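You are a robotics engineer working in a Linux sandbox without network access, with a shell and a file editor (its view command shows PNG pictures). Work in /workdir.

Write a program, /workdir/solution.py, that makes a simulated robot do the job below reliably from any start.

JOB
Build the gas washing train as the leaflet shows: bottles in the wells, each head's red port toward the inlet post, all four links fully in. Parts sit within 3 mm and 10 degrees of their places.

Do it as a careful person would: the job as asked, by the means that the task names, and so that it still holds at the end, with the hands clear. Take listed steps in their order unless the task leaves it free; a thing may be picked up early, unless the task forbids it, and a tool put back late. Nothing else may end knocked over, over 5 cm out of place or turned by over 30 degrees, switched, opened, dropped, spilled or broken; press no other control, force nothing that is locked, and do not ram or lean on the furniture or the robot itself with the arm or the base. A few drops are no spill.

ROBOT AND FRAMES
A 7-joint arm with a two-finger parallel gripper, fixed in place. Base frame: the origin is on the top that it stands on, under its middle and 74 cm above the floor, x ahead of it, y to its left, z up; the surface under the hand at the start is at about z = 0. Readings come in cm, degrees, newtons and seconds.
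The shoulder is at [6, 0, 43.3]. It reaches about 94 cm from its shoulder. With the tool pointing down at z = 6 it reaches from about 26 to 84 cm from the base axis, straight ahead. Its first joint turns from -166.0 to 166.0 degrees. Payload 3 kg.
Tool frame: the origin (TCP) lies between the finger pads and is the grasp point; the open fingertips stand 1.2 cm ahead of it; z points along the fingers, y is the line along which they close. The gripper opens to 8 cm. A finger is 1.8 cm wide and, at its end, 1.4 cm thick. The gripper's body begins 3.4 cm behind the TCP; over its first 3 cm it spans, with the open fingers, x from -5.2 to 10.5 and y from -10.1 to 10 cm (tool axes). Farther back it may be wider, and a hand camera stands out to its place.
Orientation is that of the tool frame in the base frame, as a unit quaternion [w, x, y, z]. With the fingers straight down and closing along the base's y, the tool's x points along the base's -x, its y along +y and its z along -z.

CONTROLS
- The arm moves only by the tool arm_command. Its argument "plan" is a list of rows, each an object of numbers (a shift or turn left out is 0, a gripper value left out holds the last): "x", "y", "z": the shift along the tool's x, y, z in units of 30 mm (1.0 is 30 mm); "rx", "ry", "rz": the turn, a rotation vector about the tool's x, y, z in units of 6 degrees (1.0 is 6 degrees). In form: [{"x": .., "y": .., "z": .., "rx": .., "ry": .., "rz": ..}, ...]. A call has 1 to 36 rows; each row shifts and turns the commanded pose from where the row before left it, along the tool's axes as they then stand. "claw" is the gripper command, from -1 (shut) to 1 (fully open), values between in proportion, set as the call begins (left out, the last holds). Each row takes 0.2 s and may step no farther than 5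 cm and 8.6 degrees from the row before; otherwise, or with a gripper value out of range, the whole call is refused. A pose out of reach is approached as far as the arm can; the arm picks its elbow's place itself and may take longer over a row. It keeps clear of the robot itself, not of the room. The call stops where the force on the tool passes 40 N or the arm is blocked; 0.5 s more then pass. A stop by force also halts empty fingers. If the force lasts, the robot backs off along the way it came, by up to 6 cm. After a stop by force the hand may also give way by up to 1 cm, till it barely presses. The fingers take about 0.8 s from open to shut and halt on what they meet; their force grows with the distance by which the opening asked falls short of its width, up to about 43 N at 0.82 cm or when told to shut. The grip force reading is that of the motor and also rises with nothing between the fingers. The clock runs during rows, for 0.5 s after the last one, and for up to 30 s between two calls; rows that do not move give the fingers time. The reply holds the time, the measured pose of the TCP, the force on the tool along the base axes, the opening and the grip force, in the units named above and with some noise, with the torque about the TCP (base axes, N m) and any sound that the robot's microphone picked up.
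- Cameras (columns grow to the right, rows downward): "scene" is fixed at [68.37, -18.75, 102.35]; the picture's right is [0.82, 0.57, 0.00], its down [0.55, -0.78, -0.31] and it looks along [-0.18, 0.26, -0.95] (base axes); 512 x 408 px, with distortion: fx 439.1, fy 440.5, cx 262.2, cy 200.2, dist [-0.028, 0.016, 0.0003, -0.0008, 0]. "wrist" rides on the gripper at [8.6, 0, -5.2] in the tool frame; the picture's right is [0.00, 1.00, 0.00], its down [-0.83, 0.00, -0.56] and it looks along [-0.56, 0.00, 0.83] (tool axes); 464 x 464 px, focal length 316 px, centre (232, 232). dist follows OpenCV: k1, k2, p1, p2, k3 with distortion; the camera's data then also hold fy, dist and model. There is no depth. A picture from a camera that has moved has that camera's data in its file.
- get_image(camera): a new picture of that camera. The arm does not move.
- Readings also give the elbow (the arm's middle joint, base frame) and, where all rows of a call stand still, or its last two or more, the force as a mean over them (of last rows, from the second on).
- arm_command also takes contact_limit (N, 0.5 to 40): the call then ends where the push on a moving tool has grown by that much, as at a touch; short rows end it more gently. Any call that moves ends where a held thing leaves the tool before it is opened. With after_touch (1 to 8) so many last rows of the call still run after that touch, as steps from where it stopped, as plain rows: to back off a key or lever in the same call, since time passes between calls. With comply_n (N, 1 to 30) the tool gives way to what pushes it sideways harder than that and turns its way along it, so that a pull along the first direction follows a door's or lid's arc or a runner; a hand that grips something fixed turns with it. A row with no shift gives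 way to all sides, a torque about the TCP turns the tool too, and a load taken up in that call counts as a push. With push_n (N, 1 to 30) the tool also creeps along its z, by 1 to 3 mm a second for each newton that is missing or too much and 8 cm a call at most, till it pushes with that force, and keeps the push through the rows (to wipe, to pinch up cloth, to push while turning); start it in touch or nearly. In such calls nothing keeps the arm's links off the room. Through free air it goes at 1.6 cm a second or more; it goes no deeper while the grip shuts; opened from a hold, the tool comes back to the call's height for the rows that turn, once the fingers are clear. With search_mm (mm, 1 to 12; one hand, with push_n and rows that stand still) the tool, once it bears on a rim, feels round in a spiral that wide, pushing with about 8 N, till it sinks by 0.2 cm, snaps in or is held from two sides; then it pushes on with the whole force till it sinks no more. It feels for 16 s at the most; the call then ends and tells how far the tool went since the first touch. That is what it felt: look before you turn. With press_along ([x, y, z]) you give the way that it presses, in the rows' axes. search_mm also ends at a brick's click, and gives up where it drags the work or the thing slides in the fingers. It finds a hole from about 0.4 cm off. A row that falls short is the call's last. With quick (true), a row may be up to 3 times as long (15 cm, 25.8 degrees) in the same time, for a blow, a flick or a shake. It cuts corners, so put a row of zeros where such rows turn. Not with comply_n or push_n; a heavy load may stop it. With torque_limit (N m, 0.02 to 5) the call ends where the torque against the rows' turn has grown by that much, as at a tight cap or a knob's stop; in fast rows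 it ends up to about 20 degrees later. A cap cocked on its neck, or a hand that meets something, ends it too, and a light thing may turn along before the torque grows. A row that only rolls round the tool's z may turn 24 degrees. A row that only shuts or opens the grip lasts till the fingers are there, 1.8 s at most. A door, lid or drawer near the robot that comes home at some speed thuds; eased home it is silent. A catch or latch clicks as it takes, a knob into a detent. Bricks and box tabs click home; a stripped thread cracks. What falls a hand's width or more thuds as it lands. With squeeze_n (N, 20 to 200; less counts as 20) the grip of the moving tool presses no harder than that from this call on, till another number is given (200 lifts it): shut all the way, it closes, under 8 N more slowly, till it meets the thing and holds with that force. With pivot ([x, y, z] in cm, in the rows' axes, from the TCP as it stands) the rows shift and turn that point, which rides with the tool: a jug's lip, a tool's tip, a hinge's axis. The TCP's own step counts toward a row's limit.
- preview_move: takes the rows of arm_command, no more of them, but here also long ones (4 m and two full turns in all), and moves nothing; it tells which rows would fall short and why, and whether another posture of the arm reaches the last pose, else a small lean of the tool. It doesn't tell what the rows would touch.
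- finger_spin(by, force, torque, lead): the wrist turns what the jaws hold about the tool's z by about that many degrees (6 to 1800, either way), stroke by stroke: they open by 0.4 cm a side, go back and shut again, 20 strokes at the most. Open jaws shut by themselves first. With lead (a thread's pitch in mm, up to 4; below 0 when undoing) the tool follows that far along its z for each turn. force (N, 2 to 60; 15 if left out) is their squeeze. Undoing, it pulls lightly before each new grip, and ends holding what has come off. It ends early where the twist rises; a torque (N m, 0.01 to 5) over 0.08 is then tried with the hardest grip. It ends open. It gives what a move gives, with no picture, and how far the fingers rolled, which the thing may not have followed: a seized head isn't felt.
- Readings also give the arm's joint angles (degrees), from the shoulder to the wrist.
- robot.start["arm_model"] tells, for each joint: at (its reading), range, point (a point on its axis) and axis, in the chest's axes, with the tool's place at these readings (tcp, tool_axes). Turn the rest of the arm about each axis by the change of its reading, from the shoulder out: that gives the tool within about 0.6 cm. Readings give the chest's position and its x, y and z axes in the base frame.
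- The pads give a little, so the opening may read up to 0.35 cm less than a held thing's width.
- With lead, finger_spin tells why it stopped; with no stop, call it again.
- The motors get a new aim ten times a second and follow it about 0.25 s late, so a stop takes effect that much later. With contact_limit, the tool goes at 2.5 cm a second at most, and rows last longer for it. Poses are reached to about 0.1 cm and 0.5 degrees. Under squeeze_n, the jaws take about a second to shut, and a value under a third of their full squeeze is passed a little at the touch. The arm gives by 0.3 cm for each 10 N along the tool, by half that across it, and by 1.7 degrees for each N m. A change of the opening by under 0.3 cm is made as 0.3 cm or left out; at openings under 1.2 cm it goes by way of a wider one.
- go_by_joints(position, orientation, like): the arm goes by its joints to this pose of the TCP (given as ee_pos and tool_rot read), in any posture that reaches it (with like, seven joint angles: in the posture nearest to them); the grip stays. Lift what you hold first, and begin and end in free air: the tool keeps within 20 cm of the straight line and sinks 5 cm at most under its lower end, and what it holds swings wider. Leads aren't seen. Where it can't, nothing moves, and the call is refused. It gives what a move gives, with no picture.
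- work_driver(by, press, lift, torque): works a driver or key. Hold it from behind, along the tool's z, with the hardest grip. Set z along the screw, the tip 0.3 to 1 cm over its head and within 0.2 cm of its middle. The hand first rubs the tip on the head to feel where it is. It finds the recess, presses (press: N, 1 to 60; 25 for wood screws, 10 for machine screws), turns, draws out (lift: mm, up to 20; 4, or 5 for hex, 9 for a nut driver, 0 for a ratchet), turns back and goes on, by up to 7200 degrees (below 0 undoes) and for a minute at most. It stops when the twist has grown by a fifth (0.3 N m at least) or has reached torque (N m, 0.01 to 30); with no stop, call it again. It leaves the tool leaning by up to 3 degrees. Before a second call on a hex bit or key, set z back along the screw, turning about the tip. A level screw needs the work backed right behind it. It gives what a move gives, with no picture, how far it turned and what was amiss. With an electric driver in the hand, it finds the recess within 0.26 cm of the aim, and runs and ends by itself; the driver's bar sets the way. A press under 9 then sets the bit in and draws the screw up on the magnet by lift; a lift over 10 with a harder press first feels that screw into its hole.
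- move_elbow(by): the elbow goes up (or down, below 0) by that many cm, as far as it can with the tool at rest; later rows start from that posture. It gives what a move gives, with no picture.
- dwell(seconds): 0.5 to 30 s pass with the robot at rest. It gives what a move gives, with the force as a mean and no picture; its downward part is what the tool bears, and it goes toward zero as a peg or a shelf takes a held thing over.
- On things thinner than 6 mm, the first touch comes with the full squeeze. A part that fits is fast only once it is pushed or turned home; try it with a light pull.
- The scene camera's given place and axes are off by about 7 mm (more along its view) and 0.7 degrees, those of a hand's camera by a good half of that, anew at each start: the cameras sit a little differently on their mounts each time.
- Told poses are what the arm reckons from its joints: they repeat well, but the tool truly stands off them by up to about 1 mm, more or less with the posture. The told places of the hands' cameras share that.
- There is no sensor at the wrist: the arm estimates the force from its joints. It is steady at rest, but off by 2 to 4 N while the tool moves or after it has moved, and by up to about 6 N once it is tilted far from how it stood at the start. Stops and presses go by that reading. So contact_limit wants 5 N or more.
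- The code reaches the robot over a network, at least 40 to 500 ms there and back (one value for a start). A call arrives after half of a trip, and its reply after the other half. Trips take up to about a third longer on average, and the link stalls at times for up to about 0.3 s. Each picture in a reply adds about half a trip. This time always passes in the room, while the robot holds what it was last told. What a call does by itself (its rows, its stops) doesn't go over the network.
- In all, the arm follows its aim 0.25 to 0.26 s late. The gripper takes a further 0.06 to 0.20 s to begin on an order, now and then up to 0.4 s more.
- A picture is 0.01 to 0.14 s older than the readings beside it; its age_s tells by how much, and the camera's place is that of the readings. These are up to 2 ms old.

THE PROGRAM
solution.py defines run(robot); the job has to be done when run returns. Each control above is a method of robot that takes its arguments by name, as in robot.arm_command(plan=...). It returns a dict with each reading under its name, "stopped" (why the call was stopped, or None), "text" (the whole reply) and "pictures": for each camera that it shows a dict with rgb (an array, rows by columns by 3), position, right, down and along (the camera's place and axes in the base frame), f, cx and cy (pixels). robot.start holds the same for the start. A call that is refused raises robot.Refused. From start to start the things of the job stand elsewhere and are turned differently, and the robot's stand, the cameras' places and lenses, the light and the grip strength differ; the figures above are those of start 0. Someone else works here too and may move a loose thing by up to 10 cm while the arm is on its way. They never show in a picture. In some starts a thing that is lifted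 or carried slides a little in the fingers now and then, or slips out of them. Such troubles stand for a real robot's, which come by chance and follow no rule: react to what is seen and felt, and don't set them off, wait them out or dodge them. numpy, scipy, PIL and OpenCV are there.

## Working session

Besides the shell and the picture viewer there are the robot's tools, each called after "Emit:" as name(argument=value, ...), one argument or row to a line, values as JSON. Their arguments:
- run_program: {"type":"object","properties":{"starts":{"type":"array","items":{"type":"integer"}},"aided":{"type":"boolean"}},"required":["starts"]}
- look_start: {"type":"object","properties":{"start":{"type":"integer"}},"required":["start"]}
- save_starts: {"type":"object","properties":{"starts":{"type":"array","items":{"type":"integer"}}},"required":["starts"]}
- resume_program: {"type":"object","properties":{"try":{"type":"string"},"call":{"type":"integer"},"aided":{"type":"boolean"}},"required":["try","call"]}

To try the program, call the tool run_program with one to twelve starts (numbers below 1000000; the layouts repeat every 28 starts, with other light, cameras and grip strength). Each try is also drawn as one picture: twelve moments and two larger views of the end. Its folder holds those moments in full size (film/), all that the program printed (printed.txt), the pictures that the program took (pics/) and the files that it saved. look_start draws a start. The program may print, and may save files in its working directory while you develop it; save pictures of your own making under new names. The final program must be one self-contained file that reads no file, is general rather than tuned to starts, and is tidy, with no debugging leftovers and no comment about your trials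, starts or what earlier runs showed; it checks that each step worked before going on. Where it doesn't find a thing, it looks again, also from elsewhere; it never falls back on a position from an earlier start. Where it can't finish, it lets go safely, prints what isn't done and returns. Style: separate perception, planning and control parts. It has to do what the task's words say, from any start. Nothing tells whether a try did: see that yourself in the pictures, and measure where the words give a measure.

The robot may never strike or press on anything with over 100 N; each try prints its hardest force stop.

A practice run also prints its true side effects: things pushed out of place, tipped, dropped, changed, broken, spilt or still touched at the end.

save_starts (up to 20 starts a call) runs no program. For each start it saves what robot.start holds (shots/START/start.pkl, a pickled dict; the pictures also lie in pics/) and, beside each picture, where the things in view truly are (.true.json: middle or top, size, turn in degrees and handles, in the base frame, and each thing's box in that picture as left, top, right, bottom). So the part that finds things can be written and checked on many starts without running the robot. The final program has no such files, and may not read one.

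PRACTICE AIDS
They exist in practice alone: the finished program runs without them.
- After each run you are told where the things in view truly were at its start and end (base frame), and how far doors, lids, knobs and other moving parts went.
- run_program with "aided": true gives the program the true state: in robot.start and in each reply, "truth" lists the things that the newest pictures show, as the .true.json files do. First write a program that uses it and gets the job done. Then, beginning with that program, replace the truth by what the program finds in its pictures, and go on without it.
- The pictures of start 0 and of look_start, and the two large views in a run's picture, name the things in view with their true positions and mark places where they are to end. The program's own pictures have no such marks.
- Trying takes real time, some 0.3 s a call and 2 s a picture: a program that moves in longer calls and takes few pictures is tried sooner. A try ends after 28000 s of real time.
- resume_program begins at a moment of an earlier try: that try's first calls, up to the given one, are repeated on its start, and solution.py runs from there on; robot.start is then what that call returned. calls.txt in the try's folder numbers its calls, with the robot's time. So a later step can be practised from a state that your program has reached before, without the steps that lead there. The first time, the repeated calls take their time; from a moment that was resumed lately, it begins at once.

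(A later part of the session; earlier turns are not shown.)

```bash
cd /workdir && cat src/c4_grasp.py src/c5_plan.py
```

```text
STRAIGHT = {"bottle": 4.5, "head": 8.0, "link": 3.5}  # how far a part is lifted or lowered in a straight line
MIDDLE = {"bottle": BOTTLE_HEIGHT / 2, "head": -HEAD_LENGTH / 3, "link": 2.3}  # along a part's z axis
FLOOR = box(np.eye(4), (-50, 50), (-50, 50), (-50, 0), floor=True)
BLOCKED = 50.0  # costs from here on stand for what can't be done


@dataclass(eq=False)
class Grasp:
    """A way to hold a part: the tool's pose in the part's frame, and the gap between the pads, shut and open."""
    hold: np.ndarray
    width: float
    opening: float
    slant: float = 0.0  # of the way to the part and back
    exact: bool = True  # the part stays as it is while the fingers shut


@dataclass
class Visit:
    """The hand's way to a part at `frame`: from the posture `joints` down in straight lines."""
    grasp: Grasp
    frame: np.ndarray
    cost: float
    joints: np.ndarray = None

    @property
    def tool(self):
        return self.frame @ self.grasp.hold


def pad_reach(lean):
    """How far the pads reach beyond the TCP, along a direction that far off the tool's z axis."""
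    return 1.2 * abs(np.cos(np.radians(lean))) + 0.9 * abs(np.sin(np.radians(lean)))


def bottle_holds(upright):
    if upright:
        return 2 * BOTTLE_RADIUS, [(shift(z=z) @ turn("y", lean), cost + abs(lean) / 15)
                                   for z, cost in ((7.2, 0), (7.9, 0.4)) for lean in (0, -15, 15, -30, 30)]
    return 2 * BOTTLE_RADIUS, [(shift(z=z) @ turn("y", lean) @ shift(z=0.3) @ turn("z", flip), cost)
                               for z, cost in ((6.6, 0.4), (7.4, 0.6)) for lean in (38, 42, 46, 50, 58, 64)
                               for flip in (0, 180)]


def head_holds(upright):
    return 2 * HEAD_RADIUS, [(shift(z=pad_reach(lean) + 0.3 - HEAD_HEIGHT) @ turn("z", yaw) @ turn("y", lean),
                              abs(lean) / 12) for yaw in range(0, 360, 20) for lean in (0, -12, 12, -24, 24)]


def link_holds(upright):
    """By the flat faces of its grip; a lying one across both legs, leaning, so that it can be stood up."""
    if upright:
        return 2 * GRIP_HALF[1], [(shift(z=GRIP_Z) @ turn("y", lean) @ shift(z=rise), abs(lean) / 15 + rise)
                                  for lean in (0, -15, 15, -30, 30) for rise in (0, 1.1)]
    return 2 * (LEG_X + LEG_RADIUS), [
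        (shift(0, depth - pad_reach(90 - lean), 3.0) @ turn("x", lean) @ turn("z", flip), cost)
        for lean in (38, 40, 50, 54, 58, 61) for depth, cost in ((0.5, 0), (0.35, 0.8)) for flip in (-90, 90)]


PROPER_HOLDS = {"bottle": bottle_holds, "head": head_holds, "link": link_holds}


def alike(kind, frame):
    """The poses in which a part looks the same as in this one."""
    step = {"bottle": 15, "link": 180, "head": 360}[kind]
    return [frame @ turn("z", yaw) for yaw in range(0, 360, step)]


def rest_poses(kind, upright):
    """How a part can stand or lie on something level, round the origin."""
    if upright:
        return [np.eye(4)]
    if kind == "link":
        return [shift(z=GRIP_HALF[1]) @ turn("x", side) @ shift(z=-MIDDLE[kind]) for side in (90, -90)]
    return [shift(z=BOTTLE_RADIUS if kind == "bottle" else HEAD_RADIUS) @ turn("y", -90) @ shift(z=-MIDDLE[kind])]


def centre_of(kind, frame):
    return carry(frame, MIDDLE[kind] * UP)


def rolled_level(kind, frame, hold):
    """A round part's poses in which the fingers close along the frame's y axis; a link can't roll."""
    return [frame] if kind == "link" else [frame @ turn("z", side - heading(hold[:3, 1])) for side in (90, -90)]


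def tilted_rest(kind, pick):
    """The pose round the origin in which a part, tilted as it is taken, or else a finger, meets the floor."""
    frame = turn("z", -heading(pick.frame[:3, 2])) @ pose(axes=pick.frame[:3, :3]) @ shift(z=-MIDDLE[kind])
    balls = loaded_hand(kind, pick.grasp) + hand_balls(pick.grasp.width)
    return lifted(frame, 0.05 - tool_clearance([FLOOR], frame @ pick.grasp.hold, balls, 10, -10)[0])


def loaded_hand(kind, grasp):
    return hand_balls(grasp.opening) + load_balls(kind, inverse(grasp.hold))


@functools.lru_cache(maxsize=None)
def proper_grasps(kind, upright):
    """The grasps, with their costs, that let a part be seated, or stood up if it lies."""
    width, holds = PROPER_HOLDS[kind](upright)
    visits = [Visit(Grasp(hold @ FINGERS_DOWN, width, width + 1.1), np.eye(4), cost) for hold, cost in holds]
    standing = [visit.grasp for visit in (visits if upright else rated(visits, [FLOOR]))]
    return [(visit.grasp, visit.cost) for visit in visits if visit.grasp in standing]


def proper_picks(part):
    if not (part.upright or part.kind == "bottle" or part.kind == "link" and part.level):
        return []
    grasps = proper_grasps(part.kind, part.upright)
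    return [Visit(grasp, frame, cost) for frame in alike(part.kind, part.pose) for grasp, cost in grasps]


def crowding(solids, tools, widths, openings, slants, hopeless=-0.01):
    """What it costs to bring the open hand down to each tool pose and to shut it there."""
    floors, others = [s for s in solids if s.floor], [s for s in solids if not s.floor]
    lack = np.maximum(tools[:, 2, 2] + 0.35, 0) + np.maximum(np.abs(tools[:, 2, 1]) - 0.55, 0)
    for gaps in (openings, widths):
        lack += 0.04 - hand_clearance(floors, tools, gaps, np.where(lack > -hopeless, hopeless, 0.04), hopeless)
    room = np.where(lack > -hopeless, hopeless, 1.2)
    for rise in (0, 0.8, 1.8, 3, 4.5, 6.5, 9):
        live = room > hopeless
        room[live] = hand_clearance(others, lifted(tools[live], rise, slants[live]), openings[live], room[live], hopeless)
    lean = 1.5 * (1 + tools[:, 2, 2]) + 4 * np.abs(tools[:, 2, 1])
    return 2 * (1.2 - np.maximum(room, 0)) ** 2 + lean + penalty(lack + np.maximum(0.12 - room, 0))


def penalty(lack):
    return np.where(lack > 1e-6, BLOCKED * (1 + lack), 0.0)


def rated(visits, solids):
    """Those of the visits that have room, with the crowding added to their costs; the cheapest first."""
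    if not visits:
        return []
    columns = zip(*((v.tool, v.grasp.width, v.grasp.opening, v.grasp.slant) for v in visits))
    costs = crowding(solids, *map(np.array, columns)) + [visit.cost for visit in visits]
    return [replace(visits[i], cost=costs[i]) for i in np.argsort(costs, kind="stable") if costs[i] < BLOCKED]


@dataclass
class Handle:
    """A stretch of a part that the pads can pinch: across `axis`, or from any side if it is round."""
    middle: tuple
    half: tuple
    axis: int
    round: bool
    width: float
    askew: float  # by how many degrees the fingers may be off; the part then turns as they shut
    cost: float = 0.0


HANDLES = {
    "bottle": [Handle((0, 0, BOTTLE_HEIGHT / 2), (0, 0, 4.0), 2, True, 2 * BOTTLE_RADIUS, 25)],
    "head": [Handle((0, 0, -HEAD_HEIGHT / 2), (0, 0, 0.7), 2, True, 2 * HEAD_RADIUS, 12),
             Handle((-PORT_OFFSET, 0, -6.5), (0, 0, 2.2), 2, True, 2 * TUBE_RADIUS, 35, 1.0)],
    "link": [Handle((0, 0, 1.9), (0, 0, 0.9), 0, False, 2 * (LEG_X + LEG_RADIUS), 12),
             Handle((0, 0, GRIP_Z), (0.5, 0, 0.5), 1, False, 2 * GRIP_HALF[1], 35),
             Handle((0, 0, GRIP_Z), (0.5, 0.3, 0), 2, False, 2 * GRIP_HALF[2], 25),
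             Handle((-LEG_X, 0, 1.4), (0, 0, 1.0), 2, True, 2 * LEG_RADIUS, 55, 1.0),
             Handle((LEG_X, 0, 1.4), (0, 0, 1.0), 2, True, 2 * LEG_RADIUS, 55, 1.0)]}


class PinchSearch:
    """Seeks any way to pinch a part by a handle, for one that has to be put elsewhere first.

    A pinch is a row of numbers from -1 to 1: the hand's three angles, the spot on the handle, the spot
    on the pads, how far the fingers drag the part as they shut, their opening and the slant of the way.
    """

    def __init__(self, kinematics, part, handle, solids):
        self.kinematics, self.part, self.handle, self.solids = kinematics, part, handle, solids
        self.rows, self.costs = np.empty((0, 11)), np.empty(0)

    def shape(self, rows):
        """For each row the tool's pose, the part's pose when pinched, the opening, the slant, a cost and a lack."""
        part, handle = self.part, self.handle
        angles = rows[:, :3] * [200, 25, 65] + [0, 0, 180]
        tools = np.tile(np.eye(4), (len(rows), 1, 1))
        tools[:, :3, :3] = Rotation.from_euler("ZXY", angles, degrees=True).as_matrix()
        spots = carry(part.pose, handle.middle + rows[:, 3:6] * handle.half)
        drags, closing, axis = 2.5 * rows[:, 8] ** 3, tools[:, :3, 1], part.pose[:3, handle.axis]
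        on_pad = np.c_[0.7 * rows[:, 6], drags, 0.5 + 0.55 * rows[:, 7]]
        tools[:, :3, 3] = spots - np.einsum("nij,nj->ni", tools[:, :3, :3], on_pad)
        along = np.outer(closing @ axis, axis)
        across = unit(closing - along if handle.round else along)
        askew = np.arccos(np.clip((across * closing).sum(1), -1, 1))
        swing = Rotation.from_rotvec(unit(np.cross(across, closing)) * askew[:, None]).as_matrix()
        frames = np.tile(part.pose, (len(rows), 1, 1))
        frames[:, :3, :3] = swing @ part.pose[:3, :3]
        frames[:, :3, 3] = spots - drags[:, None] * closing + np.einsum("nij,nj->ni", swing, part.pose[:3, 3] - spots)
        openings = np.minimum(handle.width + 2 * np.abs(drags) + 2.5 + 1.5 * rows[:, 9], 7.9)
        slants = 0.35 * np.maximum(rows[:, 10], 0)
        overlap = np.minimum(0.9 - np.abs(on_pad[:, 0]), 1.2 - on_pad[:, 2])
        excess = np.degrees(askew) / handle.askew
        shallow = 2 * np.maximum(0.8 - overlap, 0) + 6 * np.maximum(0.45 - overlap, 0)
        costs = 0.7 + handle.cost + 1.5 * excess ** 2 + np.abs(drags) + 3 * slants + shallow
        return tools, frames, openings, slants, costs, 2 * np.maximum(excess - 1, 0)

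    def rate(self, rows):
        tools, frames, openings, slants, costs, lack = self.shape(rows)
        spare = np.minimum(*(self.kinematics.spare_reach(lifted(tools, rise, slants)) for rise in (0, 10)))
        lack += np.maximum(0.3 - spare, 0)
        live = lack < 2
        tools, openings, slants, widths = tools[live], openings[live], slants[live], np.full(live.sum(), self.handle.width)
        own, body = np.full(len(tools), 0.6), part_solids(self.part.kind, self.part.pose)
        for rise in (0, 0.7, 1.5, 2.5, 4, 6):
            own = hand_clearance(body, lifted(tools, rise, slants), openings, own, -1)
        holds = np.linalg.inv(frames[live]) @ tools
        shut = hand_clearance(part_solids(self.part.kind, np.eye(4)), holds, widths + 0.4, 0.05, -1)
        lack[live] += np.maximum(0.25 - own, 0) + 0.05 - shut
        tight = np.full(len(rows), 10 * BLOCKED)
        tight[live] = crowding(self.solids, tools, widths, openings, slants, -3) + 4 * (0.6 - own)
        lack += np.maximum(tight / BLOCKED - 1, 0)
        costs[live] += self.laying_costs(holds, widths, openings)
        return costs + 0.7 * np.clip(2 - spare, 0, 2) + np.minimum(tight, 5) + penalty(lack)

    def laying_costs(self, holds, widths, openings):
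        """How awkward it is to put the part to rest with each hold."""
        kind, costs = self.part.kind, []
        for rest in rest_poses(kind, self.part.upright):
            for poses in zip(*(rolled_level(kind, rest, hold) for hold in holds)):
                cost = crowding([FLOOR], np.array(poses) @ holds, widths, openings, np.zeros(len(holds)), -2)
                costs.append(np.where(cost < BLOCKED, np.minimum(cost / 2, 1.5), 1 + cost / BLOCKED))
        return np.min(costs, axis=0) if costs else 0.0

    def breed(self, random):
        """Improves on the pinches found so far, by varying the best ones less and less."""
        for spread in (None, 0.4, 0.28, 0.2, 0.14, 0.1, 0.06):
            if spread is None:
                rows = random.uniform(-1, 1, (1500, 11))
            else:
                kin = self.varied(12, 0.15)
                rows = self.rows[kin + kin[:4] + kin[:2]].repeat(16, axis=0)
                steps = random.normal(0, spread, rows.shape) * np.r_[0.2, 1, 0.5, np.ones(8)]
                rows = np.clip(rows + steps * (random.random(rows.shape) < 0.6), -1, 1)
            self.rows, self.costs = np.r_[self.rows, rows], np.r_[self.costs, self.rate(rows)]

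    def varied(self, count, apart):
        """The indices of the cheapest rows whose hand angles differ."""
        chosen, angles, costs = [], self.rows[:, :3] * [2, 0.25, 0.65], self.costs.copy()
        for _ in range(count):
            chosen.append(costs.argmin())
            costs[np.linalg.norm(angles - angles[chosen[-1]], axis=1) < apart] = np.inf
        return chosen

    def picks(self):
        chosen = self.varied(16, 0.08)
        return [Visit(Grasp(inverse(frame) @ tool, self.handle.width, opening, slant, exact=False), frame, cost)
                for tool, frame, opening, slant, _, _, cost in zip(*self.shape(self.rows[chosen]), self.costs[chosen])
                if cost < BLOCKED]


def pinches(kinematics, part, solids, random):
    """Rated pinches for a part. The search goes on for longer where it is tight."""
    searches, best = [PinchSearch(kinematics, part, handle, solids) for handle in HANDLES[part.kind]], np.inf
    for _ in range(6):
        for search in searches:
            if search.costs.min(initial=np.inf) <= best + 1.3 * BLOCKED:
                search.breed(random)
        best = min(search.costs.min() for search in searches)
        if not 4.5 < best < 3 * BLOCKED:
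            break
    return sorted((visit for search in searches for visit in search.picks()), key=lambda visit: visit.cost)


@dataclass
class Move:
    part: Part
    pick: Visit
    place: Visit
    seats: bool

    @property
    def cost(self):
        return self.pick.cost + self.place.cost


class Planner:
    """Decides which part goes where next, and how it is held."""

    def __init__(self, router, scene):
        self.router, self.kinematics, self.scene = router, router.kinematics, scene
        self.random, self.later_efforts = np.random.default_rng(0), {}

    def way_out(self, kind, visit, postures, solids):
        """For the postures that can leave a visit upward: the posture at the top, and the strain on the way."""
        grasp, tool = visit.grasp, visit.tool
        balls = loaded_hand(kind, grasp)
        low = lifted(tool, STRAIGHT[kind], grasp.slant)
        column = np.array([lifted(tool, rise, grasp.slant) for rise in np.arange(STRAIGHT[kind] + 2, 22)])
        for drift in (0, 8) if np.linalg.norm(tool[:2, 3]) < 50 else (0, -7):
            tops = moved(column, drift * outward(tool))
            clear = tool_clearance(over_loose_parts(solids), tops, balls) > 1.3
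            stations = [low, (low + tops[clear.argmax()]) / 2, tops[clear.argmax()]]
            if not clear.any() or (drift and tool_clearance(solids, stations, balls).min() < 0.6):
                continue
            path = [np.array(postures)]
            good = self.router.arm_clearance(solids, path[0]) > 0
            for station in stations:
                joints, reached = self.kinematics.follow(np.tile(station, (len(good), 1, 1)), path[-1])
                good &= reached & (np.abs(joints - path[-1]).max(1) < 25) & (self.router.arm_clearance(solids, joints) > 0)
                path.append(joints)
            if good.any():
                return list(zip(path[-1][good], self.kinematics.strain(np.array(path)).max(0)[good] + abs(drift) / 20))
        return []

    def reachable(self, kind, visits, solids, joints, most=96):
        """Those of the rated visits that the arm can make, with their postures; the best first among each dozen."""
        spare = self.kinematics.spare_reach(np.array([visit.tool for visit in visits]).reshape(-1, 4, 4))
        visits = list(itertools.compress(visits, spare > 0.1))[:most]
        for first in range(0, len(visits), 12):
            batch = visits[first:first + 12]
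            found = [replace(visit, joints=top, cost=visit.cost + strain + np.abs(top - joints).max() / 300)
                     for visit, postures in zip(batch, self.kinematics.postures([visit.tool for visit in batch]))
                     if postures for top, strain in self.way_out(kind, visit, postures, solids)]
            yield from sorted(found, key=lambda visit: visit.cost)

    def picks(self, part, solids, proper):
        """The rated ways to take a part: the proper ones, or else any pinches."""
        if proper:
            return rated(proper_picks(part), solids)
        return pinches(self.kinematics, part, solids + [under_rack(self.scene.kit)], self.random)

    def pick_cost(self, part, solids, proper):
        visits = self.reachable(part.kind, self.picks(part, solids, proper), solids, self.kinematics.zero, 36)
        return next((visit.cost for visit in visits), BLOCKED)

    def place(self, part, pick, goals, joints):
        """The best visit that takes a part, held as after the visit `pick`, to one of the goals (frame, cost), or None."""
        solids, grasp = self.scene.solids(without=[part]), pick.grasp
        if not grasp.exact:
            tilted = tilted_rest(part.kind, pick)
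            goals = [(rolled, cost) for frame, cost in goals for rolled in rolled_level(part.kind, frame, grasp.hold)] + [
                (shift(*centre_of(part.kind, frame)[:2], BOARD_TOP) @ turn("z", heading(frame[:3, 2])) @ tilted, cost + 2.5)
                for frame, cost in goals if not part.upright]
        visits = self.reachable(part.kind, rated([Visit(grasp, *goal) for goal in goals], solids), solids, joints)
        balls = loaded_hand(part.kind, grasp)
        return next((v for v in itertools.islice(visits, 4) if self.router.has_route(solids, joints, v.joints, balls)), None)

    def transfer(self, part, goals, joints, proper=True, seats=False):
        """The cheapest move of a part to one of the goals, or None."""
        solids, best, tried = self.scene.solids(without=[part]), None, []
        for pick in self.reachable(part.kind, self.picks(part, solids, proper), solids, joints, 180) if goals else ():
            if len(tried) > 20 or best and (len(tried) > 7 or pick.cost + 1 > best.cost - min(c for _, c in goals)):
                break
            if pick.grasp in tried or not self.router.has_route(solids, joints, pick.joints, hand_balls(pick.grasp.opening)):
                continue
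            tried.append(pick.grasp)
            place = self.place(part, pick, goals, pick.joints)
            if place is not None and (best is None or pick.cost + place.cost < best.cost):
                best = Move(part, pick, place, seats)
        return best

    def seating(self, part, joints):
        """The move of a part into the train, or None."""
        if part.kind == "link" and not part.upright:
            return None
        loose, body = self.scene.loose_solids(without=[part]), load_balls(part.kind, np.eye(4))
        seats = [self.scene.seat(part.kind, index) for index in self.scene.open_seats(part.kind)]
        seats = [s for s in seats if tool_clearance(loose, [lifted(s, rise) for rise in (0, 2, 4)], body).min() > 0.2]
        seats = seats if part.kind == "bottle" else seats[-1:]
        return self.transfer(part, [(goal, 0.0) for s in seats for goal in alike(part.kind, s)], joints, seats=True)

    def spare_places(self, part, upright):
        """The poses on the board or in the rack where a part may wait, with their costs."""
        scene, kind = self.scene, part.kind
        if kind == "head" and upright:
            others = [head.mark for head in scene.of_kind("head") if head is not part]
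            return [(site @ turn("z", yaw), 0.0) for site in scene.head_sites()[:4] for yaw in range(0, 360, 30)
                    if all(np.linalg.norm(site[:3, 3] - other) > 2 for other in others)]
        xs, ys = (-27.5, -24.5, -21.5, -18, -12, -6, 0, 6, 12, 17), (-14.5, -11, -7.5, -3, 2, 6, 9)
        spots = frames_around(scene.kit @ shift(z=BOARD_TOP), xs, ys, range(0, 360, 30))
        frames = np.concatenate([spots @ rest for rest in rest_poses(kind, upright)])
        body = load_balls(kind, np.eye(4))
        outline = carry(inverse(scene.kit), body[0][0] @ frames[:, :3, :3].transpose(0, 2, 1) + frames[:, None, :3, 3])
        on_board = (np.abs(outline[..., :2] - BOARD_MIDDLE) < np.subtract(BOARD_HALF, 0.6)).all((1, 2))
        room = tool_clearance([s for s in scene.fixtures() if not s.floor], frames, body, 4.0)
        apart = tool_clearance(scene.loose_solids(without=[part]), frames, body, 8.0)
        costs = (4 - room) / 4 + (8 - apart) / 4 + np.linalg.norm(frames[:, :3, 3] - part.mark, axis=1) / 60
        free = on_board & (room > 1.2) & (apart > 3)
        return list(zip(frames[free], costs[free]))

    def later_solids(self, part):
        """What will be in the way when it is a part's turn."""
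        if part.kind != "link":
            return self.scene.solids(without=[part])
        others = self.scene.of_kind("bottle") + self.scene.of_kind("head") + [part]
        return self.scene.solids(without=others) + self.scene.finished_train()

    def waiting_places(self, part, upright):
        """The spare places from which a part can be taken properly when it is its turn, with that cost added."""
        places = self.spare_places(part, upright)
        if part.kind == "head" or not places:
            return places
        grasps, solids = [g for g, cost in proper_grasps(part.kind, upright) if cost < 0.5], self.later_solids(part)
        holds = [turn("z", yaw) @ grasp.hold for grasp in grasps for yaw in (0, 180)]
        tools = (np.array([frame for frame, _ in places])[:, None] @ holds).reshape(-1, 4, 4)
        costs = crowding(solids, tools, *np.outer([grasps[0].width, grasps[0].opening, 0], np.ones(len(tools))))
        best = costs.reshape(len(places), -1).argsort(1)[:, :2] + len(holds) * np.arange(len(places))[:, None]
        best, onward = best[costs[best] < BLOCKED], np.full(len(places), BLOCKED)
        np.minimum.at(onward, best // len(holds), costs[best] + self.lifting_strain(tools[best], solids))
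        return [(frame, cost + more) for (frame, cost), more in zip(places, onward)
                if more < 4 and np.linalg.norm(centre_of(part.kind, frame) - centre_of(part.kind, part.pose)) > 2]

    def lifting_strain(self, tools, solids):
        """For each tool pose, roughly the strain of the arm on a straight way up from there."""
        found = [(index, q) for index, postures in enumerate(self.kinematics.postures(tools, thorough=False))
                 for q in postures]
        result, strain = np.full(len(tools), BLOCKED), np.zeros(len(found))
        if found:
            owners, joints = map(np.array, zip(*found))
            for rise in (0, 6, 12, 18):
                joints, reached = self.kinematics.follow(lifted(tools[owners], rise), joints, 12)
                good = reached & (self.router.arm_clearance(solids, joints) > 1.5)
                strain = np.maximum(strain, np.where(good, self.kinematics.strain(joints), BLOCKED))
            np.minimum.at(result, owners, strain)
        return result

    def refuge(self, part, pick, joints):
        """The visit to a place where a part that is held can be put for now, or None."""
        for upright in (True, False) if pick.grasp.exact else (part.upright,):
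            visit = self.place(part, pick, self.spare_places(part, upright), joints)
            if visit is not None:
                return visit
        return None

    def escape(self, tool, joints, balls, held):
        """Tool poses that lead up from a pose until the hand is above all loose parts."""
        solids, path = self.scene.solids(without=[held]), []
        others = [solid for solid in solids if not solid.floor]
        while tool_clearance(over_loose_parts(solids), tool, balls)[0] < 1.3 and len(path) < 10:
            steps = np.array([lifted(tool, 2.0, slant) for slant in (0, 0.35, 0.8, -0.8)])
            postures, reached = self.kinematics.follow(steps, np.tile(joints, (len(steps), 1)))
            if not reached.any():
                break
            choice = np.where(reached, tool_clearance(others, steps, balls, 0.3), -np.inf).argmax()
            tool, joints = steps[choice], postures[choice]
            path.append(tool)
        return path

    def effort(self, part, solids):
        """What it costs to get a part out from among the solids."""
        cost = self.pick_cost(part, solids, True)
        return cost if cost < 3.5 else min(cost, 2.5 + self.pick_cost(part, solids, False))

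    def would_be_shut_in(self, link):
        """Whether a link is better moved now, before the train is in the way."""
        if min(solid.distance(link.mark) for solid in self.scene.finished_train()) > 13:
            return False
        if (link, link.moves) not in self.later_efforts:
            self.later_efforts[link, link.moves] = self.effort(link, self.later_solids(link))
        later = self.later_efforts[link, link.moves]
        return later > 3.5 and later > 1.0 + self.effort(link, self.scene.solids(without=[link]))

    def preparations(self, part, joints):
        """Moves that make a part easier to seat: stood up at a spare place, or put there as it is."""
        if proper_picks(part):
            yield self.transfer(part, self.waiting_places(part, True), joints)
        yield self.transfer(part, self.waiting_places(part, part.upright), joints, proper=False)

    def options(self, joints):
        """The moves to try, the most useful first; None for each that isn't possible."""
        scene = self.scene
        stage = next(kind for kind in STAGES if scene.open_seats(kind))
        loose = sorted((part for part in scene.parts if not part.seated and part.moves < 6),
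                       key=lambda p: (p.moves > 2, p.upright == (p.kind == "bottle"),
                                      abs(carry(inverse(scene.kit), p.mark)[1])))
        due = [part for part in loose if part.kind == stage]
        for link in loose:
            if link.kind == "link" != stage and self.would_be_shut_in(link):
                yield from self.preparations(link, joints)
        for part in due:
            yield self.seating(part, joints)
            if stage == "bottle" and not part.upright:
                yield from self.preparations(part, joints)
        moves = [next(filter(None, self.preparations(part, joints)), None) for part in due
                 if not (part.kind == "head" and part.upright)]
        yield from sorted(filter(None, moves), key=lambda move: move.cost + move.part.moves / 2)
        spots = [part.mark for part in due] + [scene.seat(stage, index)[:3, 3] for index in scene.open_seats(stage)]
        for part in loose:
            if part.kind not in (stage, "head") and np.linalg.norm((spots - part.mark)[:, :2], axis=1).min() < 9:
                yield from self.preparations(part, joints)

    def next_move(self, joints):
        return next((move for move in self.options(joints) if move is not None), None)
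```

```bash
cd /workdir && cat src/d1_arm.py src/d2_look.py
```

```text
# ======================================================================================
# Control
# ======================================================================================


class Arm:
    """The robot's commands, in terms of base-frame poses."""

    def __init__(self, robot):
        self.robot = robot
        self.kinematics = Kinematics(robot.start)
        self.router = Router(self.kinematics)
        self.read(robot.start)
        self.aim, self.shut = self.pose, False

    def read(self, reply):
        w, x, y, z = reply["tool_rot"]
        self.pose = pose(reply["ee_pos"], Rotation.from_quat([x, y, z, w]).as_matrix())
        self.joints = np.array(reply["joint angles"], float)
        self.force = np.array(reply["wrist_force"], float)
        self.width, self.stopped = reply["width"], reply["stopped"]
        return reply

    def swing(self, joints, splits=2):
        """Goes to a posture by the joints; with a load, in short swings. Tells whether the robot accepted them."""
        if np.abs(joints - self.joints)[:6].max() > (45 if self.shut else 90):
            return self.swing((self.joints + joints) / 2, splits) and self.swing(joints, splits)
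        target = self.kinematics.forward(joints)[0][0]
        x, y, z, w = Rotation.from_matrix(target[:3, :3]).as_quat().tolist()
        try:
            self.read(self.robot.go_by_joints(position=target[:3, 3].tolist(), orientation=[w, x, y, z],
                                              like=joints.tolist()))
        except self.robot.Refused:
            return splits > 0 and self.swing((self.joints + joints) / 2, splits - 1) and self.swing(joints, splits - 1)
        self.aim = self.pose if self.stopped else target
        if self.stopped:
            raise Trouble(f"a move was stopped: {self.stopped}")
        return True

    def travel(self, solids, joints, balls):
        """Goes to a posture on a clear way. Tells whether it got there."""
        for refused in range(5):
            stops = next(itertools.islice(self.router.routes(solids, self.joints, joints, balls), refused, None), None)
            if stops is not None and all(self.swing(stop) for stop in stops):
                return True
            if (stops is None or refused == 2) and not self.back_off(solids, balls):
                break
        self.router.shunned.append(joints)
        return False

    def back_off(self, solids, balls):
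        """Takes the tool straight toward a roomy place, as far as the way is clear. Tells whether it moved."""
        first = self.aim
        way = (52 - np.linalg.norm(first[:2, 3])) * outward(first) + max(34 - first[2, 3], 0) * UP
        steps = np.array([moved(first, share * way) for share in np.linspace(0, 1, 12)])
        room = tool_clearance(over_loose_parts(solids), steps, balls)
        last = steps[np.cumprod(room > min(room[0] - 0.1, 1.3)).sum() - 1]
        if pose_gap(first, last)[0] < 3:
            return False
        if not self.line((last, 2.0)):
            raise Trouble(f"a move was stopped: {self.stopped}")
        return True

    def rows(self, first, last, step):
        spin = Rotation.from_matrix(first[:3, :3].T @ last[:3, :3]).as_rotvec(degrees=True)
        way = last[:3, 3] - first[:3, 3]
        count = max(1, int(np.ceil(max(np.linalg.norm(way) / step, np.linalg.norm(spin) / 6))))
        rows = []
        for i in range(count):
            axes = first[:3, :3] @ Rotation.from_rotvec(spin * i / count, degrees=True).as_matrix()
            values = np.r_[axes.T @ way / 3, spin / 6] / count
            rows.append(dict(zip(("x", "y", "z", "rx", "ry", "rz"), values.tolist())))
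        return rows

    def line(self, *legs, **options):
        """Moves straight through (pose, cm per row) legs. Tells whether it got to the end."""
        rows, last = [], self.aim
        for target, step in legs:
            rows += self.rows(last, target, step)
            last = target
        for first in range(0, len(rows), 36):
            self.read(self.robot.arm_command(plan=rows[first:first + 36], **options))
            if self.stopped:
                self.aim = self.pose
                return False
        self.aim = last
        return True

    def feel_for_hole(self):
        """Feels round in a small spiral, pushing down lightly, till the held part sinks in."""
        down = (-self.pose[2, :3]).tolist()
        self.read(self.robot.arm_command(plan=[{}] * 5, push_n=8, search_mm=4, press_along=down))
        self.aim = pose(self.pose[:3, 3], self.aim[:3, :3])

    def claw(self, opening):
        """Sets the opening; 0 grips with the full force."""
        self.shut = opening == 0
        rows = 2 + int(abs(self.width - opening) / 2.5)
        self.read(self.robot.arm_command(plan=[{}] * rows, claw=min(opening, 8.0) / 4 - 1))

    def picture(self, camera):
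        return self.robot.get_image(camera=camera)["pictures"][camera]



# Where the hand's camera stands and what it aims at, in the kit's frame; for some, the way the fingers face.
OVERVIEW = (((-20, -6, 43), (-28, -4, 0)), ((-4, -12, 43), (-5, -5, 0)), ((15, -10, 43), (17, -5, 0)))
CALIBRATION = (((0, -22, 25), (-2, -6, 4), 90), ((-6, -7, 27), (-7, -7, 5), 180), ((-10, -7, 27), (-8, -7, 5), 0))
SURVEY = (((-22, -20, 40), (-27, -18, 0)), ((-24, 6, 40), (-26, 9, 0)), ((-3, 8, 40), (-3, 14, 0)),
          ((13, 2, 32), (14, 4, 3)), ((24, 11, 37), (27, 12, 0)), ((27, 0, 34), (25, 0, 0)),
          ((22, -22, 36), (27, -17, 0)))
OUTSKIRTS = tuple(((x * 0.85, min(y * 0.8, 12), 38), (x, y, 0)) for x, y in (
    (-42, -12), (-42, 12), (-25, 26), (25, 24), (40, 10), (40, -14), (14, -28), (-14, -28)))
AUDIT = (((-9, -17, 29), (-4, 0, 12)), ((3, -7, 33), (1, 0, 12)), ((14, -17, 29), (6, 0, 12)))
# The same in the base frame, for when the kit has not been found.
SEARCH = (((38, -8, 45), (45, -20, 0)), ((50, 0, 45), (72, 0, 0)), ((38, 8, 45), (45, 20, 0)))


class Lookout:
    """Takes the hand's camera round and keeps the scene up to date."""

    def __init__(self, arm, scene):
        self.arm, self.scene = arm, scene
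        self.camera = HandCamera(arm.robot.start["pictures"]["wrist"], arm.pose)
        self.evidence = {}  # for each part, the views taken since it last moved
        self.studied = []  # points that close-ups were taken of
        self.alarms = []  # points where something unknown has been glimpsed before
        self.lost_near = None

    def look(self):
        return self.camera.view(self.arm.picture("wrist"), self.arm.pose[:3, 3], self.arm.width)

    def look_from(self, sights, facings=range(0, 360, 30)):
        """A list with the view from the best of the sights (eye, target, cost); empty if none can be had."""
        solids, balls = self.scene.solids(), hand_balls(self.arm.width)
        for joints in itertools.islice(self.arm.router.viewpoints(solids, self.arm.joints, balls, sights, facings), 4):
            if self.arm.travel(solids, joints, balls):
                return [self.look()]
        return []

    def tour(self, kit, stations):
        views = []
        for eye, target, *facing in stations:
            eye, target = carry(kit, eye), carry(kit, target)
            outward = unit(eye * [1, 1, 0])
            sights = [(eye + a * outward + b * UP, target, (abs(a) + b) / 8) for a, b in (
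                (0, 0), (-6, 0), (6, 0), (0, 5), (-13, 0))]
            facings = [heading(kit[:3, 0]) + f + d for f in facing for d in (0, -30, 30)] or range(0, 360, 30)
            views += self.look_from(sights, facings)
        return views

    def close_ups(self, point):
        """Views of a point from three sides."""
        views, screens = [], self.scene.screens()
        self.studied.append(point)
        for bearing in heading(point) + np.array([180, 60, -60]):
            eyes = [(point + distance * (turn("z", bearing + aside) @ turn("y", slant))[:3, 2],
                     abs(aside) / 50 + abs(slant - 35) / 25 + (distance - 21) / 6)
                    for aside in (0, -40, 40) for slant in (35, 18) for distance in (21, 27)]
            views += self.look_from([(eye, point, cost + 3 * any(s.hides(eye, point) for s in screens))
                                     for eye, cost in eyes])
        return views

    def find_bench(self):
        """Finds the kit, the error of the camera's mount and the leaflet. Returns the views taken."""
        scene, views = self.scene, []
        for bearing in (0, 45, -45, 0):
            score, kit = find_kit(views + [View(self.arm.picture("scene"))])
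            if score > 0.3:
                scene.kit = kit
                views = self.tour(kit, OVERVIEW)
                score, kit = find_kit(views)
            if score > 0.3:
                scene.kit = kit
                views += self.tour(kit, CALIBRATION + SURVEY)
                scene.kit, self.camera.error = calibrate(views, kit)
                if scene.kit is not None:
                    scene.leaflet = find_leaflet(views, scene.kit)
                    return views
            scene.kit = None
            views = self.tour(turn("z", bearing), SEARCH)
        raise Trouble("the kit was not found")

    def forget(self, part):
        self.scene.parts.remove(part)
        self.evidence.pop(part, None)
        self.lost_near = part.mark

    def register(self, views):
        """Adds the parts that the views show to the scene. Returns them and the blue spots left unexplained."""
        scene = self.scene
        for part in scene.parts[:]:
            if part not in self.evidence or self.evidence[part] is not views:
                if sum(is_gone(part, view, scene.screens()) for view in views) > 1:
                    self.forget(part)
        sites = [site for site in scene.head_sites()
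                 if all(np.linalg.norm(head.mark - site[:3, 3]) > 2 for head in scene.of_kind("head"))]
        heads = [find_head(views, site, scene.screens()) for site in sites if "head" in scene.missing()]
        found = [Part("head", frame, level=True) for frame in heads if frame is not None]
        scene.parts += found
        blue, spots = find_blue_parts(views, scene)
        for part in blue:
            settle(part, views, scene)
        scene.parts += blue
        for part in found + blue:
            part.seated, self.evidence[part] = scene.seat_of(part) is not None, views
        return found + blue, spots

    def is_news(self, point):
        return self.scene.is_near(point) and all(np.linalg.norm(point - seen) > 3.5 for seen in self.studied)

    def take_stock(self, views, stations):
        """Looks on until all parts are known. Parts that lie, and unclear spots, get close-ups."""
        scene, stations = self.scene, list(stations)
        while True:
            found, spots = self.register(views)
            lying = [part for part in found if not part.upright and self.is_news(part.mark)]
            leads = [point for point in (spot.at_height(2.5) for spot in spots) if self.is_news(point)]
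            if lying:
                for part in lying:
                    self.forget(part)
                    views += self.close_ups(part.mark)
            elif not scene.missing():
                break
            elif leads and len(self.studied) < 6:
                views += self.close_ups(leads[0])
            elif stations:
                views += self.tour(scene.kit, stations[:3])
                del stations[:3]
            else:
                break
        self.studied, scene.suspects = [], []

    def stations(self):
        """The places to look from, starting with those nearest to where something has last changed."""
        stations = OVERVIEW + SURVEY + AUDIT[::2]
        if self.lost_near is not None:
            stations = sorted(stations, key=lambda s: np.linalg.norm((carry(self.scene.kit, s[1]) - self.lost_near)[:2]))
        return [*stations, *OUTSKIRTS]

    def survey(self):
        """Brings the scene up to date after something has changed."""
        stations = self.stations()
        self.take_stock(self.tour(self.scene.kit, stations[:3]), stations[3:])

    def find_anew(self, part):
        """Finds out how a part lies that was put down without an exact hold."""
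        self.forget(part)
        known = list(self.scene.parts)
        self.take_stock(self.close_ups(part.mark), self.stations())
        for found in self.scene.of_kind(part.kind):
            if found not in known:
                found.moves = part.moves

    def check_surroundings(self, view, point):
        """Raises Trouble if the view shows that something has been moved near the point."""
        scene = self.scene
        for part in scene.parts:
            if not part.seated and is_gone(part, view, scene.solids(without=[part])):
                self.forget(part)
                raise Trouble(f"a {part.kind} is no longer where it was")
        for spot in strange_spots(view, scene):
            places = spot.at_height(np.array([2.5, BOARD_TOP + BAND_Z]))
            near = np.linalg.norm((places - point)[:, :2], axis=1).min() < 13 and scene.is_near(places[0])
            if near and all(np.linalg.norm(places[0] - alarm) > 4 for alarm in self.alarms):
                self.lost_near = places[0]
                self.alarms.append(places[0])
                raise Trouble("something unknown is in the way")

    def confirm(self, part, view):
        """Refines a part's pose with a new view, if it is in sight. Raises Trouble if the part isn't there."""
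        screens = self.scene.screens(without=[part])
        if not in_sight(part, view, screens):
            return
        frame = find_again(part, view, screens)
        if frame is None or np.linalg.norm(Part(part.kind, frame).mark - part.mark) > 0.6:
            self.forget(part)
            raise Trouble(f"a {part.kind} is not where it should be")
        if part.level:
            part.pose = frame
        else:
            self.evidence[part] = self.evidence[part] + [view]
            part.pose = fit_part(part.kind, self.evidence[part], part.pose, screens, FREE, (0.25, 0.12))[0]

    def find_seat(self, move, view):
        """The pose that a part has to end in, from where the view shows the well, the bottle or the ports."""
        scene, kind, frame = self.scene, move.part.kind, move.place.frame
        screens = scene.screens(without=[move.part])
        index = scene.seat_of(Part(kind, frame))
        if kind == "bottle":
            rim = moved(frame, (BLOCK_TOP - WELL_FLOOR) * UP)[:3, 3]
            seen = locate_well([view], rim, screens)
            return frame if seen is None or np.linalg.norm(seen - rim) > 0.3 else moved(frame, seen - rim)
        if kind == "head":
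            bottle = scene.seated_at("bottle", index)
            self.confirm(bottle, view)
            return moved(frame, (bottle.pose[:3, 3] - frame[:3, 3]) * [1, 1, 0])
        ports = []
        for place, red in ((index - 1, False), (index, True)):
            top = scene.seated_at("head", place).pose if place >= 0 else scene.kit @ shift(POST_X, 0, TRAIN_TOP)
            port = carry(top, (-PORT_OFFSET if red else PORT_OFFSET, 0, 0))
            seen = locate_port([view], port, red, screens)
            ports.append(port if seen is None or np.linalg.norm(seen - port) > 0.35 else seen)
        line = (ports[1] - ports[0]) * np.sign((ports[1] - ports[0]) @ frame[:3, 0])
        return shift(*np.mean(ports, 0)[:2], frame[2, 3]) @ turn("z", heading(line))

    def audit(self):
        """Looks at the finished train; forgets the parts that aren't in their seats."""
        views = self.tour(self.scene.kit, AUDIT)
        for part in self.scene.parts[:]:
            frame, (mark, _) = fit_part(part.kind, views, part.pose, self.scene.screens(without=[part]), SNUG)
            seen = Part(part.kind, frame)
            if mark < 0.3 or self.scene.seat_of(seen) is None or abs(seen.mark[2] - part.mark[2]) > 0.25:
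                self.forget(part)
```

```bash
cd /workdir && cat src/d3_work.py; cat dev.py
```

```text
ENTRY = {"bottle": BLOCK_TOP - WELL_FLOOR, "head": 1.3, "link": PORT_DEPTH}  # how deep a part goes into its seat
MOST_TROUBLES, MOST_MOVES = 14, 50


class Builder:
    """Carries the moves out and checks each step."""

    def __init__(self, robot):
        self.arm, self.scene = Arm(robot), Scene()
        self.lookout = Lookout(self.arm, self.scene)
        self.planner = Planner(self.arm.router, self.scene)
        self.held, self.grasp, self.origin, self.moves = None, None, None, 0

    def glide(self, *tools):
        """Moves through free air, along straight lines."""
        if not self.arm.line(*[(tool, 2.0) for tool in tools]):
            self.check_hold()
            raise Trouble(f"a move was stopped: {self.arm.stopped}")

    def lower(self, *tools):
        """Moves down along straight lines, feeling for anything in the way."""
        if not self.arm.line(*[(tool, 0.5) for tool in tools], contact_limit=8):
            self.check_hold()
            raise Trouble("something was touched on the way down")

    def check_hold(self):
        """Raises Trouble if the part has left the fingers."""
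        if self.held is not None and abs(self.arm.width - self.grasp.width + 0.05) > min(0.45, 0.7 * self.grasp.width):
            part, self.held = self.held, None
            part.pose = self.arm.pose @ inverse(self.grasp.hold)
            self.lookout.forget(part)
            raise Trouble(f"the {part.kind} is not in the fingers")

    def hand(self, opening):
        """The balls that cover the hand and what it holds."""
        return hand_balls(opening) + (load_balls(self.held.kind, inverse(self.grasp.hold)) if self.held else [])

    def hover(self, visit):
        """Brings the hand over a place. Returns the tool's pose there."""
        try:
            if not self.arm.travel(self.scene.solids(without=[self.held]), visit.joints, self.hand(visit.grasp.opening)):
                raise Trouble("no clear way was found")
        finally:
            self.check_hold()
        return self.arm.aim

    def pick(self, part, visit):
        """Takes a part and lifts it."""
        arm, grasp, hold = self.arm, visit.grasp, inverse(part.pose) @ visit.tool

        def above(height):
            return lifted(part.pose @ hold, height, grasp.slant)

        arm.claw(grasp.opening)
        top = self.hover(visit)
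        view = self.lookout.look()
        self.lookout.confirm(part, view)
        self.lookout.check_surroundings(view, part.mark)
        self.lower(above(STRAIGHT[part.kind]), above(3.5))
        self.lookout.confirm(part, self.lookout.look())
        self.glide(above(3.0))
        if not arm.line((above(0), 0.5), contact_limit=7):
            if arm.pose[2, 3] - above(0)[2, 3] > 0.35:
                self.lookout.forget(part)
                raise Trouble(f"the fingers met something above the {part.kind}")
            self.glide(lifted(arm.pose, 0.1))
        arm.claw(0)
        width = grasp.width if grasp.exact else max(arm.width + 0.05, 0.3)
        self.held, self.grasp = part, replace(grasp, hold=grasp.hold @ inverse(above(0)) @ arm.pose, width=width)
        self.origin = replace(visit, frame=above(0) @ inverse(grasp.hold))
        self.check_hold()
        self.glide(lifted(arm.aim, STRAIGHT[part.kind], grasp.slant), top)
        self.check_hold()

    def look_at_load(self):
        """Measures how the part sits in the fingers. Returns the view."""
        view, part = self.lookout.look(), self.held
        frame = fit_held(part.kind, view, view.tool @ inverse(self.grasp.hold)) if self.grasp.exact else None
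        if frame is not None:
            self.grasp = replace(self.grasp, hold=inverse(frame) @ view.tool)
        part.pose = view.tool @ inverse(self.grasp.hold)
        return view

    def over(self, frame, height):
        """The tool's pose that puts the held part that high over a frame."""
        return lifted(frame @ self.grasp.hold, height, self.grasp.slant)

    def height_over(self, frame):
        return self.arm.pose[2, 3] - self.over(frame, 0)[2, 3]

    def push_home(self, goal):
        """Lowers the held part into its seat. Tells whether it is all the way in."""
        arm = self.arm
        for feel in (True, False):
            arm.line((lifted(arm.aim, self.over(goal, -0.7)[2, 3] - arm.aim[2, 3]), 0.5), contact_limit=8)
            self.check_hold()
            if self.height_over(goal) < 0.3:
                return True
            if feel:
                arm.feel_for_hole()
        return False

    def seat(self, move):
        """Puts the held part into the train."""
        kind = move.part.kind
        top = self.hover(move.place)
        for _ in range(3):
            goal = self.lookout.find_seat(move, self.look_at_load())
            if kind == "head":  # its dip tube is off the middle and goes in first
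                entry = goal @ shift(x=0.6)
                self.lower(self.over(entry, STRAIGHT[kind]))
                if not self.arm.line((self.over(entry, 5.0), 0.5), contact_limit=7):
                    self.glide(self.over(entry, STRAIGHT[kind]), top)
                    continue
            else:
                self.lower(self.over(goal, STRAIGHT[kind]))
            self.lower(self.over(goal, ENTRY[kind] + 1.2))
            self.look_at_load()
            self.lower(self.over(goal, ENTRY[kind] + 0.7))
            if self.push_home(goal):
                return self.release(goal, top)
            self.glide(lifted(self.arm.aim, STRAIGHT[kind] - ENTRY[kind]), top)
        raise Trouble(f"the {kind} did not go in")

    def park(self, visit):
        """Sets the held part down at a spare place."""
        kind, frame, slack = self.held.kind, visit.frame, 0.4 if self.grasp.exact else 1.6
        top = self.hover(visit)
        self.look_at_load()
        self.lower(self.over(frame, STRAIGHT[kind]))
        self.look_at_load()
        self.lower(self.over(frame, STRAIGHT[kind] - 1.5))
        self.arm.line((self.over(frame, slack), 0.5), (self.over(frame, -0.15), 0.1), contact_limit=6)
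        self.check_hold()
        if self.height_over(frame) > slack:
            self.scene.suspects.append(frame[:3, 3])
            raise Trouble("something is in the way at the spare place")
        self.release(frame, top)

    def release(self, frame, top):
        """Lets go of the part, backs off and checks that it stays where it was put."""
        part, self.held = self.held, None
        part.pose, part.level = frame, True
        if part.kind == "bottle" and not part.upright:
            part.pose = frame_along(frame[:3, 3], frame[:3, 2])
        self.arm.claw(self.grasp.opening)
        self.glide(lifted(self.arm.aim, STRAIGHT[part.kind], self.grasp.slant), top)
        if self.grasp.exact:
            self.lookout.confirm(part, self.lookout.look())
            part.seated = self.scene.seat_of(part) is not None
        else:
            self.lookout.find_anew(part)

    def rise(self):
        """Takes the hand up, out from among the parts."""
        for tool in self.planner.escape(self.arm.pose, self.arm.joints, self.hand(self.arm.width), self.held):
            self.arm.line((tool, 1.5))

    def make_safe(self):
        """Empties the hand, at a spare place or else where the part came from, and takes it up."""
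        for attempt in range(5):
            try:
                self.check_hold()
                if self.held is None:
                    break
                self.rise()
                origin = replace(self.origin, grasp=self.grasp)
                visit = self.planner.refuge(self.held, origin, self.arm.joints) if attempt < 3 else None
                self.park(visit or origin)
            except Trouble as trouble:
                print(f"{trouble}; trying again")
        if self.held is not None:
            self.arm.line((lifted(self.arm.aim, -25), 0.5), contact_limit=6)
            self.lookout.forget(self.held)
            self.held = None
        if self.arm.shut:
            self.arm.claw(self.grasp.opening)
        self.rise()

    def step(self):
        """Makes the next move. Tells whether the job is done."""
        if not any(self.scene.open_seats(kind) for kind in STAGES):
            self.lookout.audit()
            if any(self.scene.open_seats(kind) for kind in STAGES):
                raise Trouble("the train is not as it should be")
            return True
        move = self.planner.next_move(self.arm.joints)
        if move is None:
            for part in self.scene.parts[:]:
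                if not part.seated:
                    self.lookout.forget(part)
            raise Trouble("no way was found to go on")
        move.part.moves += 1
        self.moves += 1
        self.pick(move.part, move.pick)
        if move.seats:
            self.seat(move)
        else:
            self.park(move.place)
        return False

    def build(self):
        """Works until the job is done or too much has gone wrong. Tells whether it is done."""
        for _ in range(MOST_TROUBLES):
            try:
                if self.scene.kit is None:
                    self.lookout.take_stock(self.lookout.find_bench(), OUTSKIRTS)
                else:
                    self.lookout.survey()
                while self.moves < MOST_MOVES:
                    if self.step():
                        return True
                return False
            except Trouble as trouble:
                print(f"{trouble}; looking again")
                self.make_safe()
        return False


def run(robot):
    builder = Builder(robot)
    if builder.build():
        print("The gas washing train is built.")
    elif builder.scene.kit is None:
        print("Nothing is done: the kit was not found.")
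    else:
        print("Not done:", ", ".join(f"{kind} {index + 1}" for kind in STAGES for index in builder.scene.open_seats(kind)))

# ---- development logging
import pickle as _pk, time as _tm, traceback as _tb
np.set_printoptions(precision=2,suppress=True,linewidth=200)
_L={'views':[],'events':[],'scenes':[]}; _out=open('dev.txt','w'); _B={}
def _log(*a): print('%6.1f'%_B.get('t',0),'#%d'%_B.get('n',0),*a,file=_out,flush=True)
def _kit(p): return (inverse(_B['b'].scene.kit)@p) if _B['b'].scene.kit is not None else p
def _d(p): q=_kit(p); return '(%.2f %.2f %.2f t%.1f y%.1f)'%(*q[:3,3],angle_between(q[:3,2],UP),heading(q[:3,0]))
def _wrap(cls,name,before=None,after=None):
    f=getattr(cls,name) if cls else globals()[name]
    def g(*a,**k):
        if before: before(*a,**k)
        r=f(*a,**k)
        if after: after(r,*a,**k)
        return r
    if cls: setattr(cls,name,g)
    else: globals()[name]=g
def _read(r,self,reply):
    _B['t']=reply['time_s']; _B['n']=_B.get('n',-1)+1
    if reply.get('stopped'): _log('  stop:',reply['stopped'][:90],'F',reply['wrist_force'],'w',reply['width'])
_wrap(Arm,'read',after=_read)
_pic=Arm.picture
def _picture(self,camera):
    r=self.robot.get_image(camera=camera); _B['n']+=1; _B['truth']=r.get('truth'); return r['pictures'][camera]
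Arm.picture=_picture
def _view(v,self,picture,position,opening):
    v.index=len(_L['views']); _L['views'].append((dict(picture),np.array(position),opening,_B.get('truth')))
_wrap(HandCamera,'view',after=_view)
_MID={'link':2.25,'bottle':4.3,'head':-4.5}; _NM={'link':'tube link','bottle':'gas washing bottle','head':'bottle head'}
def _err(kind,frame):
    T=[t for t in (_B.get('truth') or []) if t['name']==_NM[kind]]
    if not T: return ''
    c=carry(frame,[0,0,_MID[kind]]); t=min(T,key=lambda t:np.linalg.norm(c-t['centre']))
    return 'ERR%s tt%s'%(c-t['centre'],t['tilt'])
def _stock(r,self,*a):
    _log('STOCK',len(_L['views']),'views; missing',self.scene.missing())
    for p in self.scene.parts:
        if not p.seated: _log('   ',p.kind,_d(p.pose),'level' if p.level else '')
_wrap(Lookout,'take_stock',after=_stock)
def _next0(self,j): _L['scenes'].append(_pk.dumps((self.scene.kit,self.scene.leaflet,[(p.kind,p.pose,p.level,p.seated,p.moves) for p in self.scene.parts],j))); _B['c']=_tm.process_time()
def _next(m,self,j):
    if m is None: return _log('MOVE none')
    ln=lambda v: angle_between(v.tool[:3,2],-UP); g=m.pick.grasp
    _log('MOVE %d'%(len(_L['scenes'])-1),m.part.kind,_d(m.part.pose),'SEAT' if m.seats else 'PARK',_d(m.place.frame),'%s w%.1f lean %.0f/%.0f cost %.1f %.1f cpu %.0f'%('' if g.exact else 'PINCH',g.width,ln(m.pick),ln(m.place),m.pick.cost,m.place.cost,_tm.process_time()-_B['c']))
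_wrap(Planner,'next_move',_next0,_next)
_conf=Lookout.confirm
def _confirm(self,part,view):
    f,sh=fit_part(part.kind,[view],part.pose,self.scene.screens(without=[part]),LEVEL); old=part.mark
    _L['events'].append(('confirm',view.index,part.kind,part.pose,f))
    _log('  confirm v%d'%view.index,part.kind,'' if in_sight(part,view,self.scene.screens(without=[part])) else 'HIDDEN',sh,'d',Part(part.kind,f).mark-old,_d(f),_err(part.kind,f))
    return _conf(self,part,view)
Lookout.confirm=_confirm
def _held(r,kind,view,frame):
    _L['events'].append(('held',view.index,kind,frame,r))
    if r is None: return _log('  held v%d NONE'%view.index)
    a,b=inverse(view.tool)@frame,inverse(view.tool)@r; m=b@inverse(a)
    _log('  held v%d'%view.index,agreement(kind,[view],r,[]),'d',m[:3,3],'rot',Rotation.from_matrix(m[:3,:3]).as_rotvec(degrees=True),_err(kind,r),'w',_B['b'].arm.width)
_wrap(None,'fit_held',after=_held)
_wrap(Lookout,'find_seat',after=lambda r,self,move,view:_log('  seat at',_d(r)))
_wrap(None,'locate_ring',after=lambda r,views,point,trace:_log('   ring',None if r is None else r-point))
_wrap(Builder,'push_home',after=lambda r,self,goal:_log('  home',r,'off',self.arm.pose[:3,3]-self.over(goal,0)[:3,3],'F',self.arm.force))
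_wrap(Arm,'feel_for_hole',after=lambda r,self:_log('  FEEL',self.pose[:3,3]))
_wrap(Lookout,'forget',before=lambda self,p:_log('  forget',p.kind,_d(p.pose)))
_ti=Trouble.__init__
def _trouble(self,*a): _log('TROUBLE',*a); Exception.__init__(self,*a)
Trouble.__init__=_trouble
_wrap(Builder,'build',before=lambda self:_B.update(b=self))
MOST_TROUBLES=6
_run=run
def run(robot):
    go=robot.go_by_joints
    def go2(**k):
        was=_B['b'].arm.joints.round().astype(int).tolist(); like=np.array(k['like'])
        try: r=go(**k)
        except robot.Refused as e: _log('  REFUSED',was,'->',like.round().astype(int).tolist(),np.array(k['position']),str(e)[:60]); raise
        if np.abs(like-r['joint angles']).max()>6: _log('  POSTURE',like.round().astype(int).tolist(),'got',np.round(r['joint angles']).astype(int).tolist())
        return r
    robot.go_by_joints=go2
    try: _run(robot)
    except Exception: _log(_tb.format_exc()); print(_tb.format_exc()[-600:])
    finally:
        b=_B['b']; _L['error']=b.lookout.camera.error; _L['kit']=b.scene.kit; _L['leaflet']=b.scene.leaflet; _L['mount']=b.lookout.camera.mount
        _L['start']={k:v for k,v in robot.start.items() if k!='pictures'}
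        _pk.dump(_L,open('log.pkl','wb')); _log('END cpu %.0f'%_tm.process_time())
```

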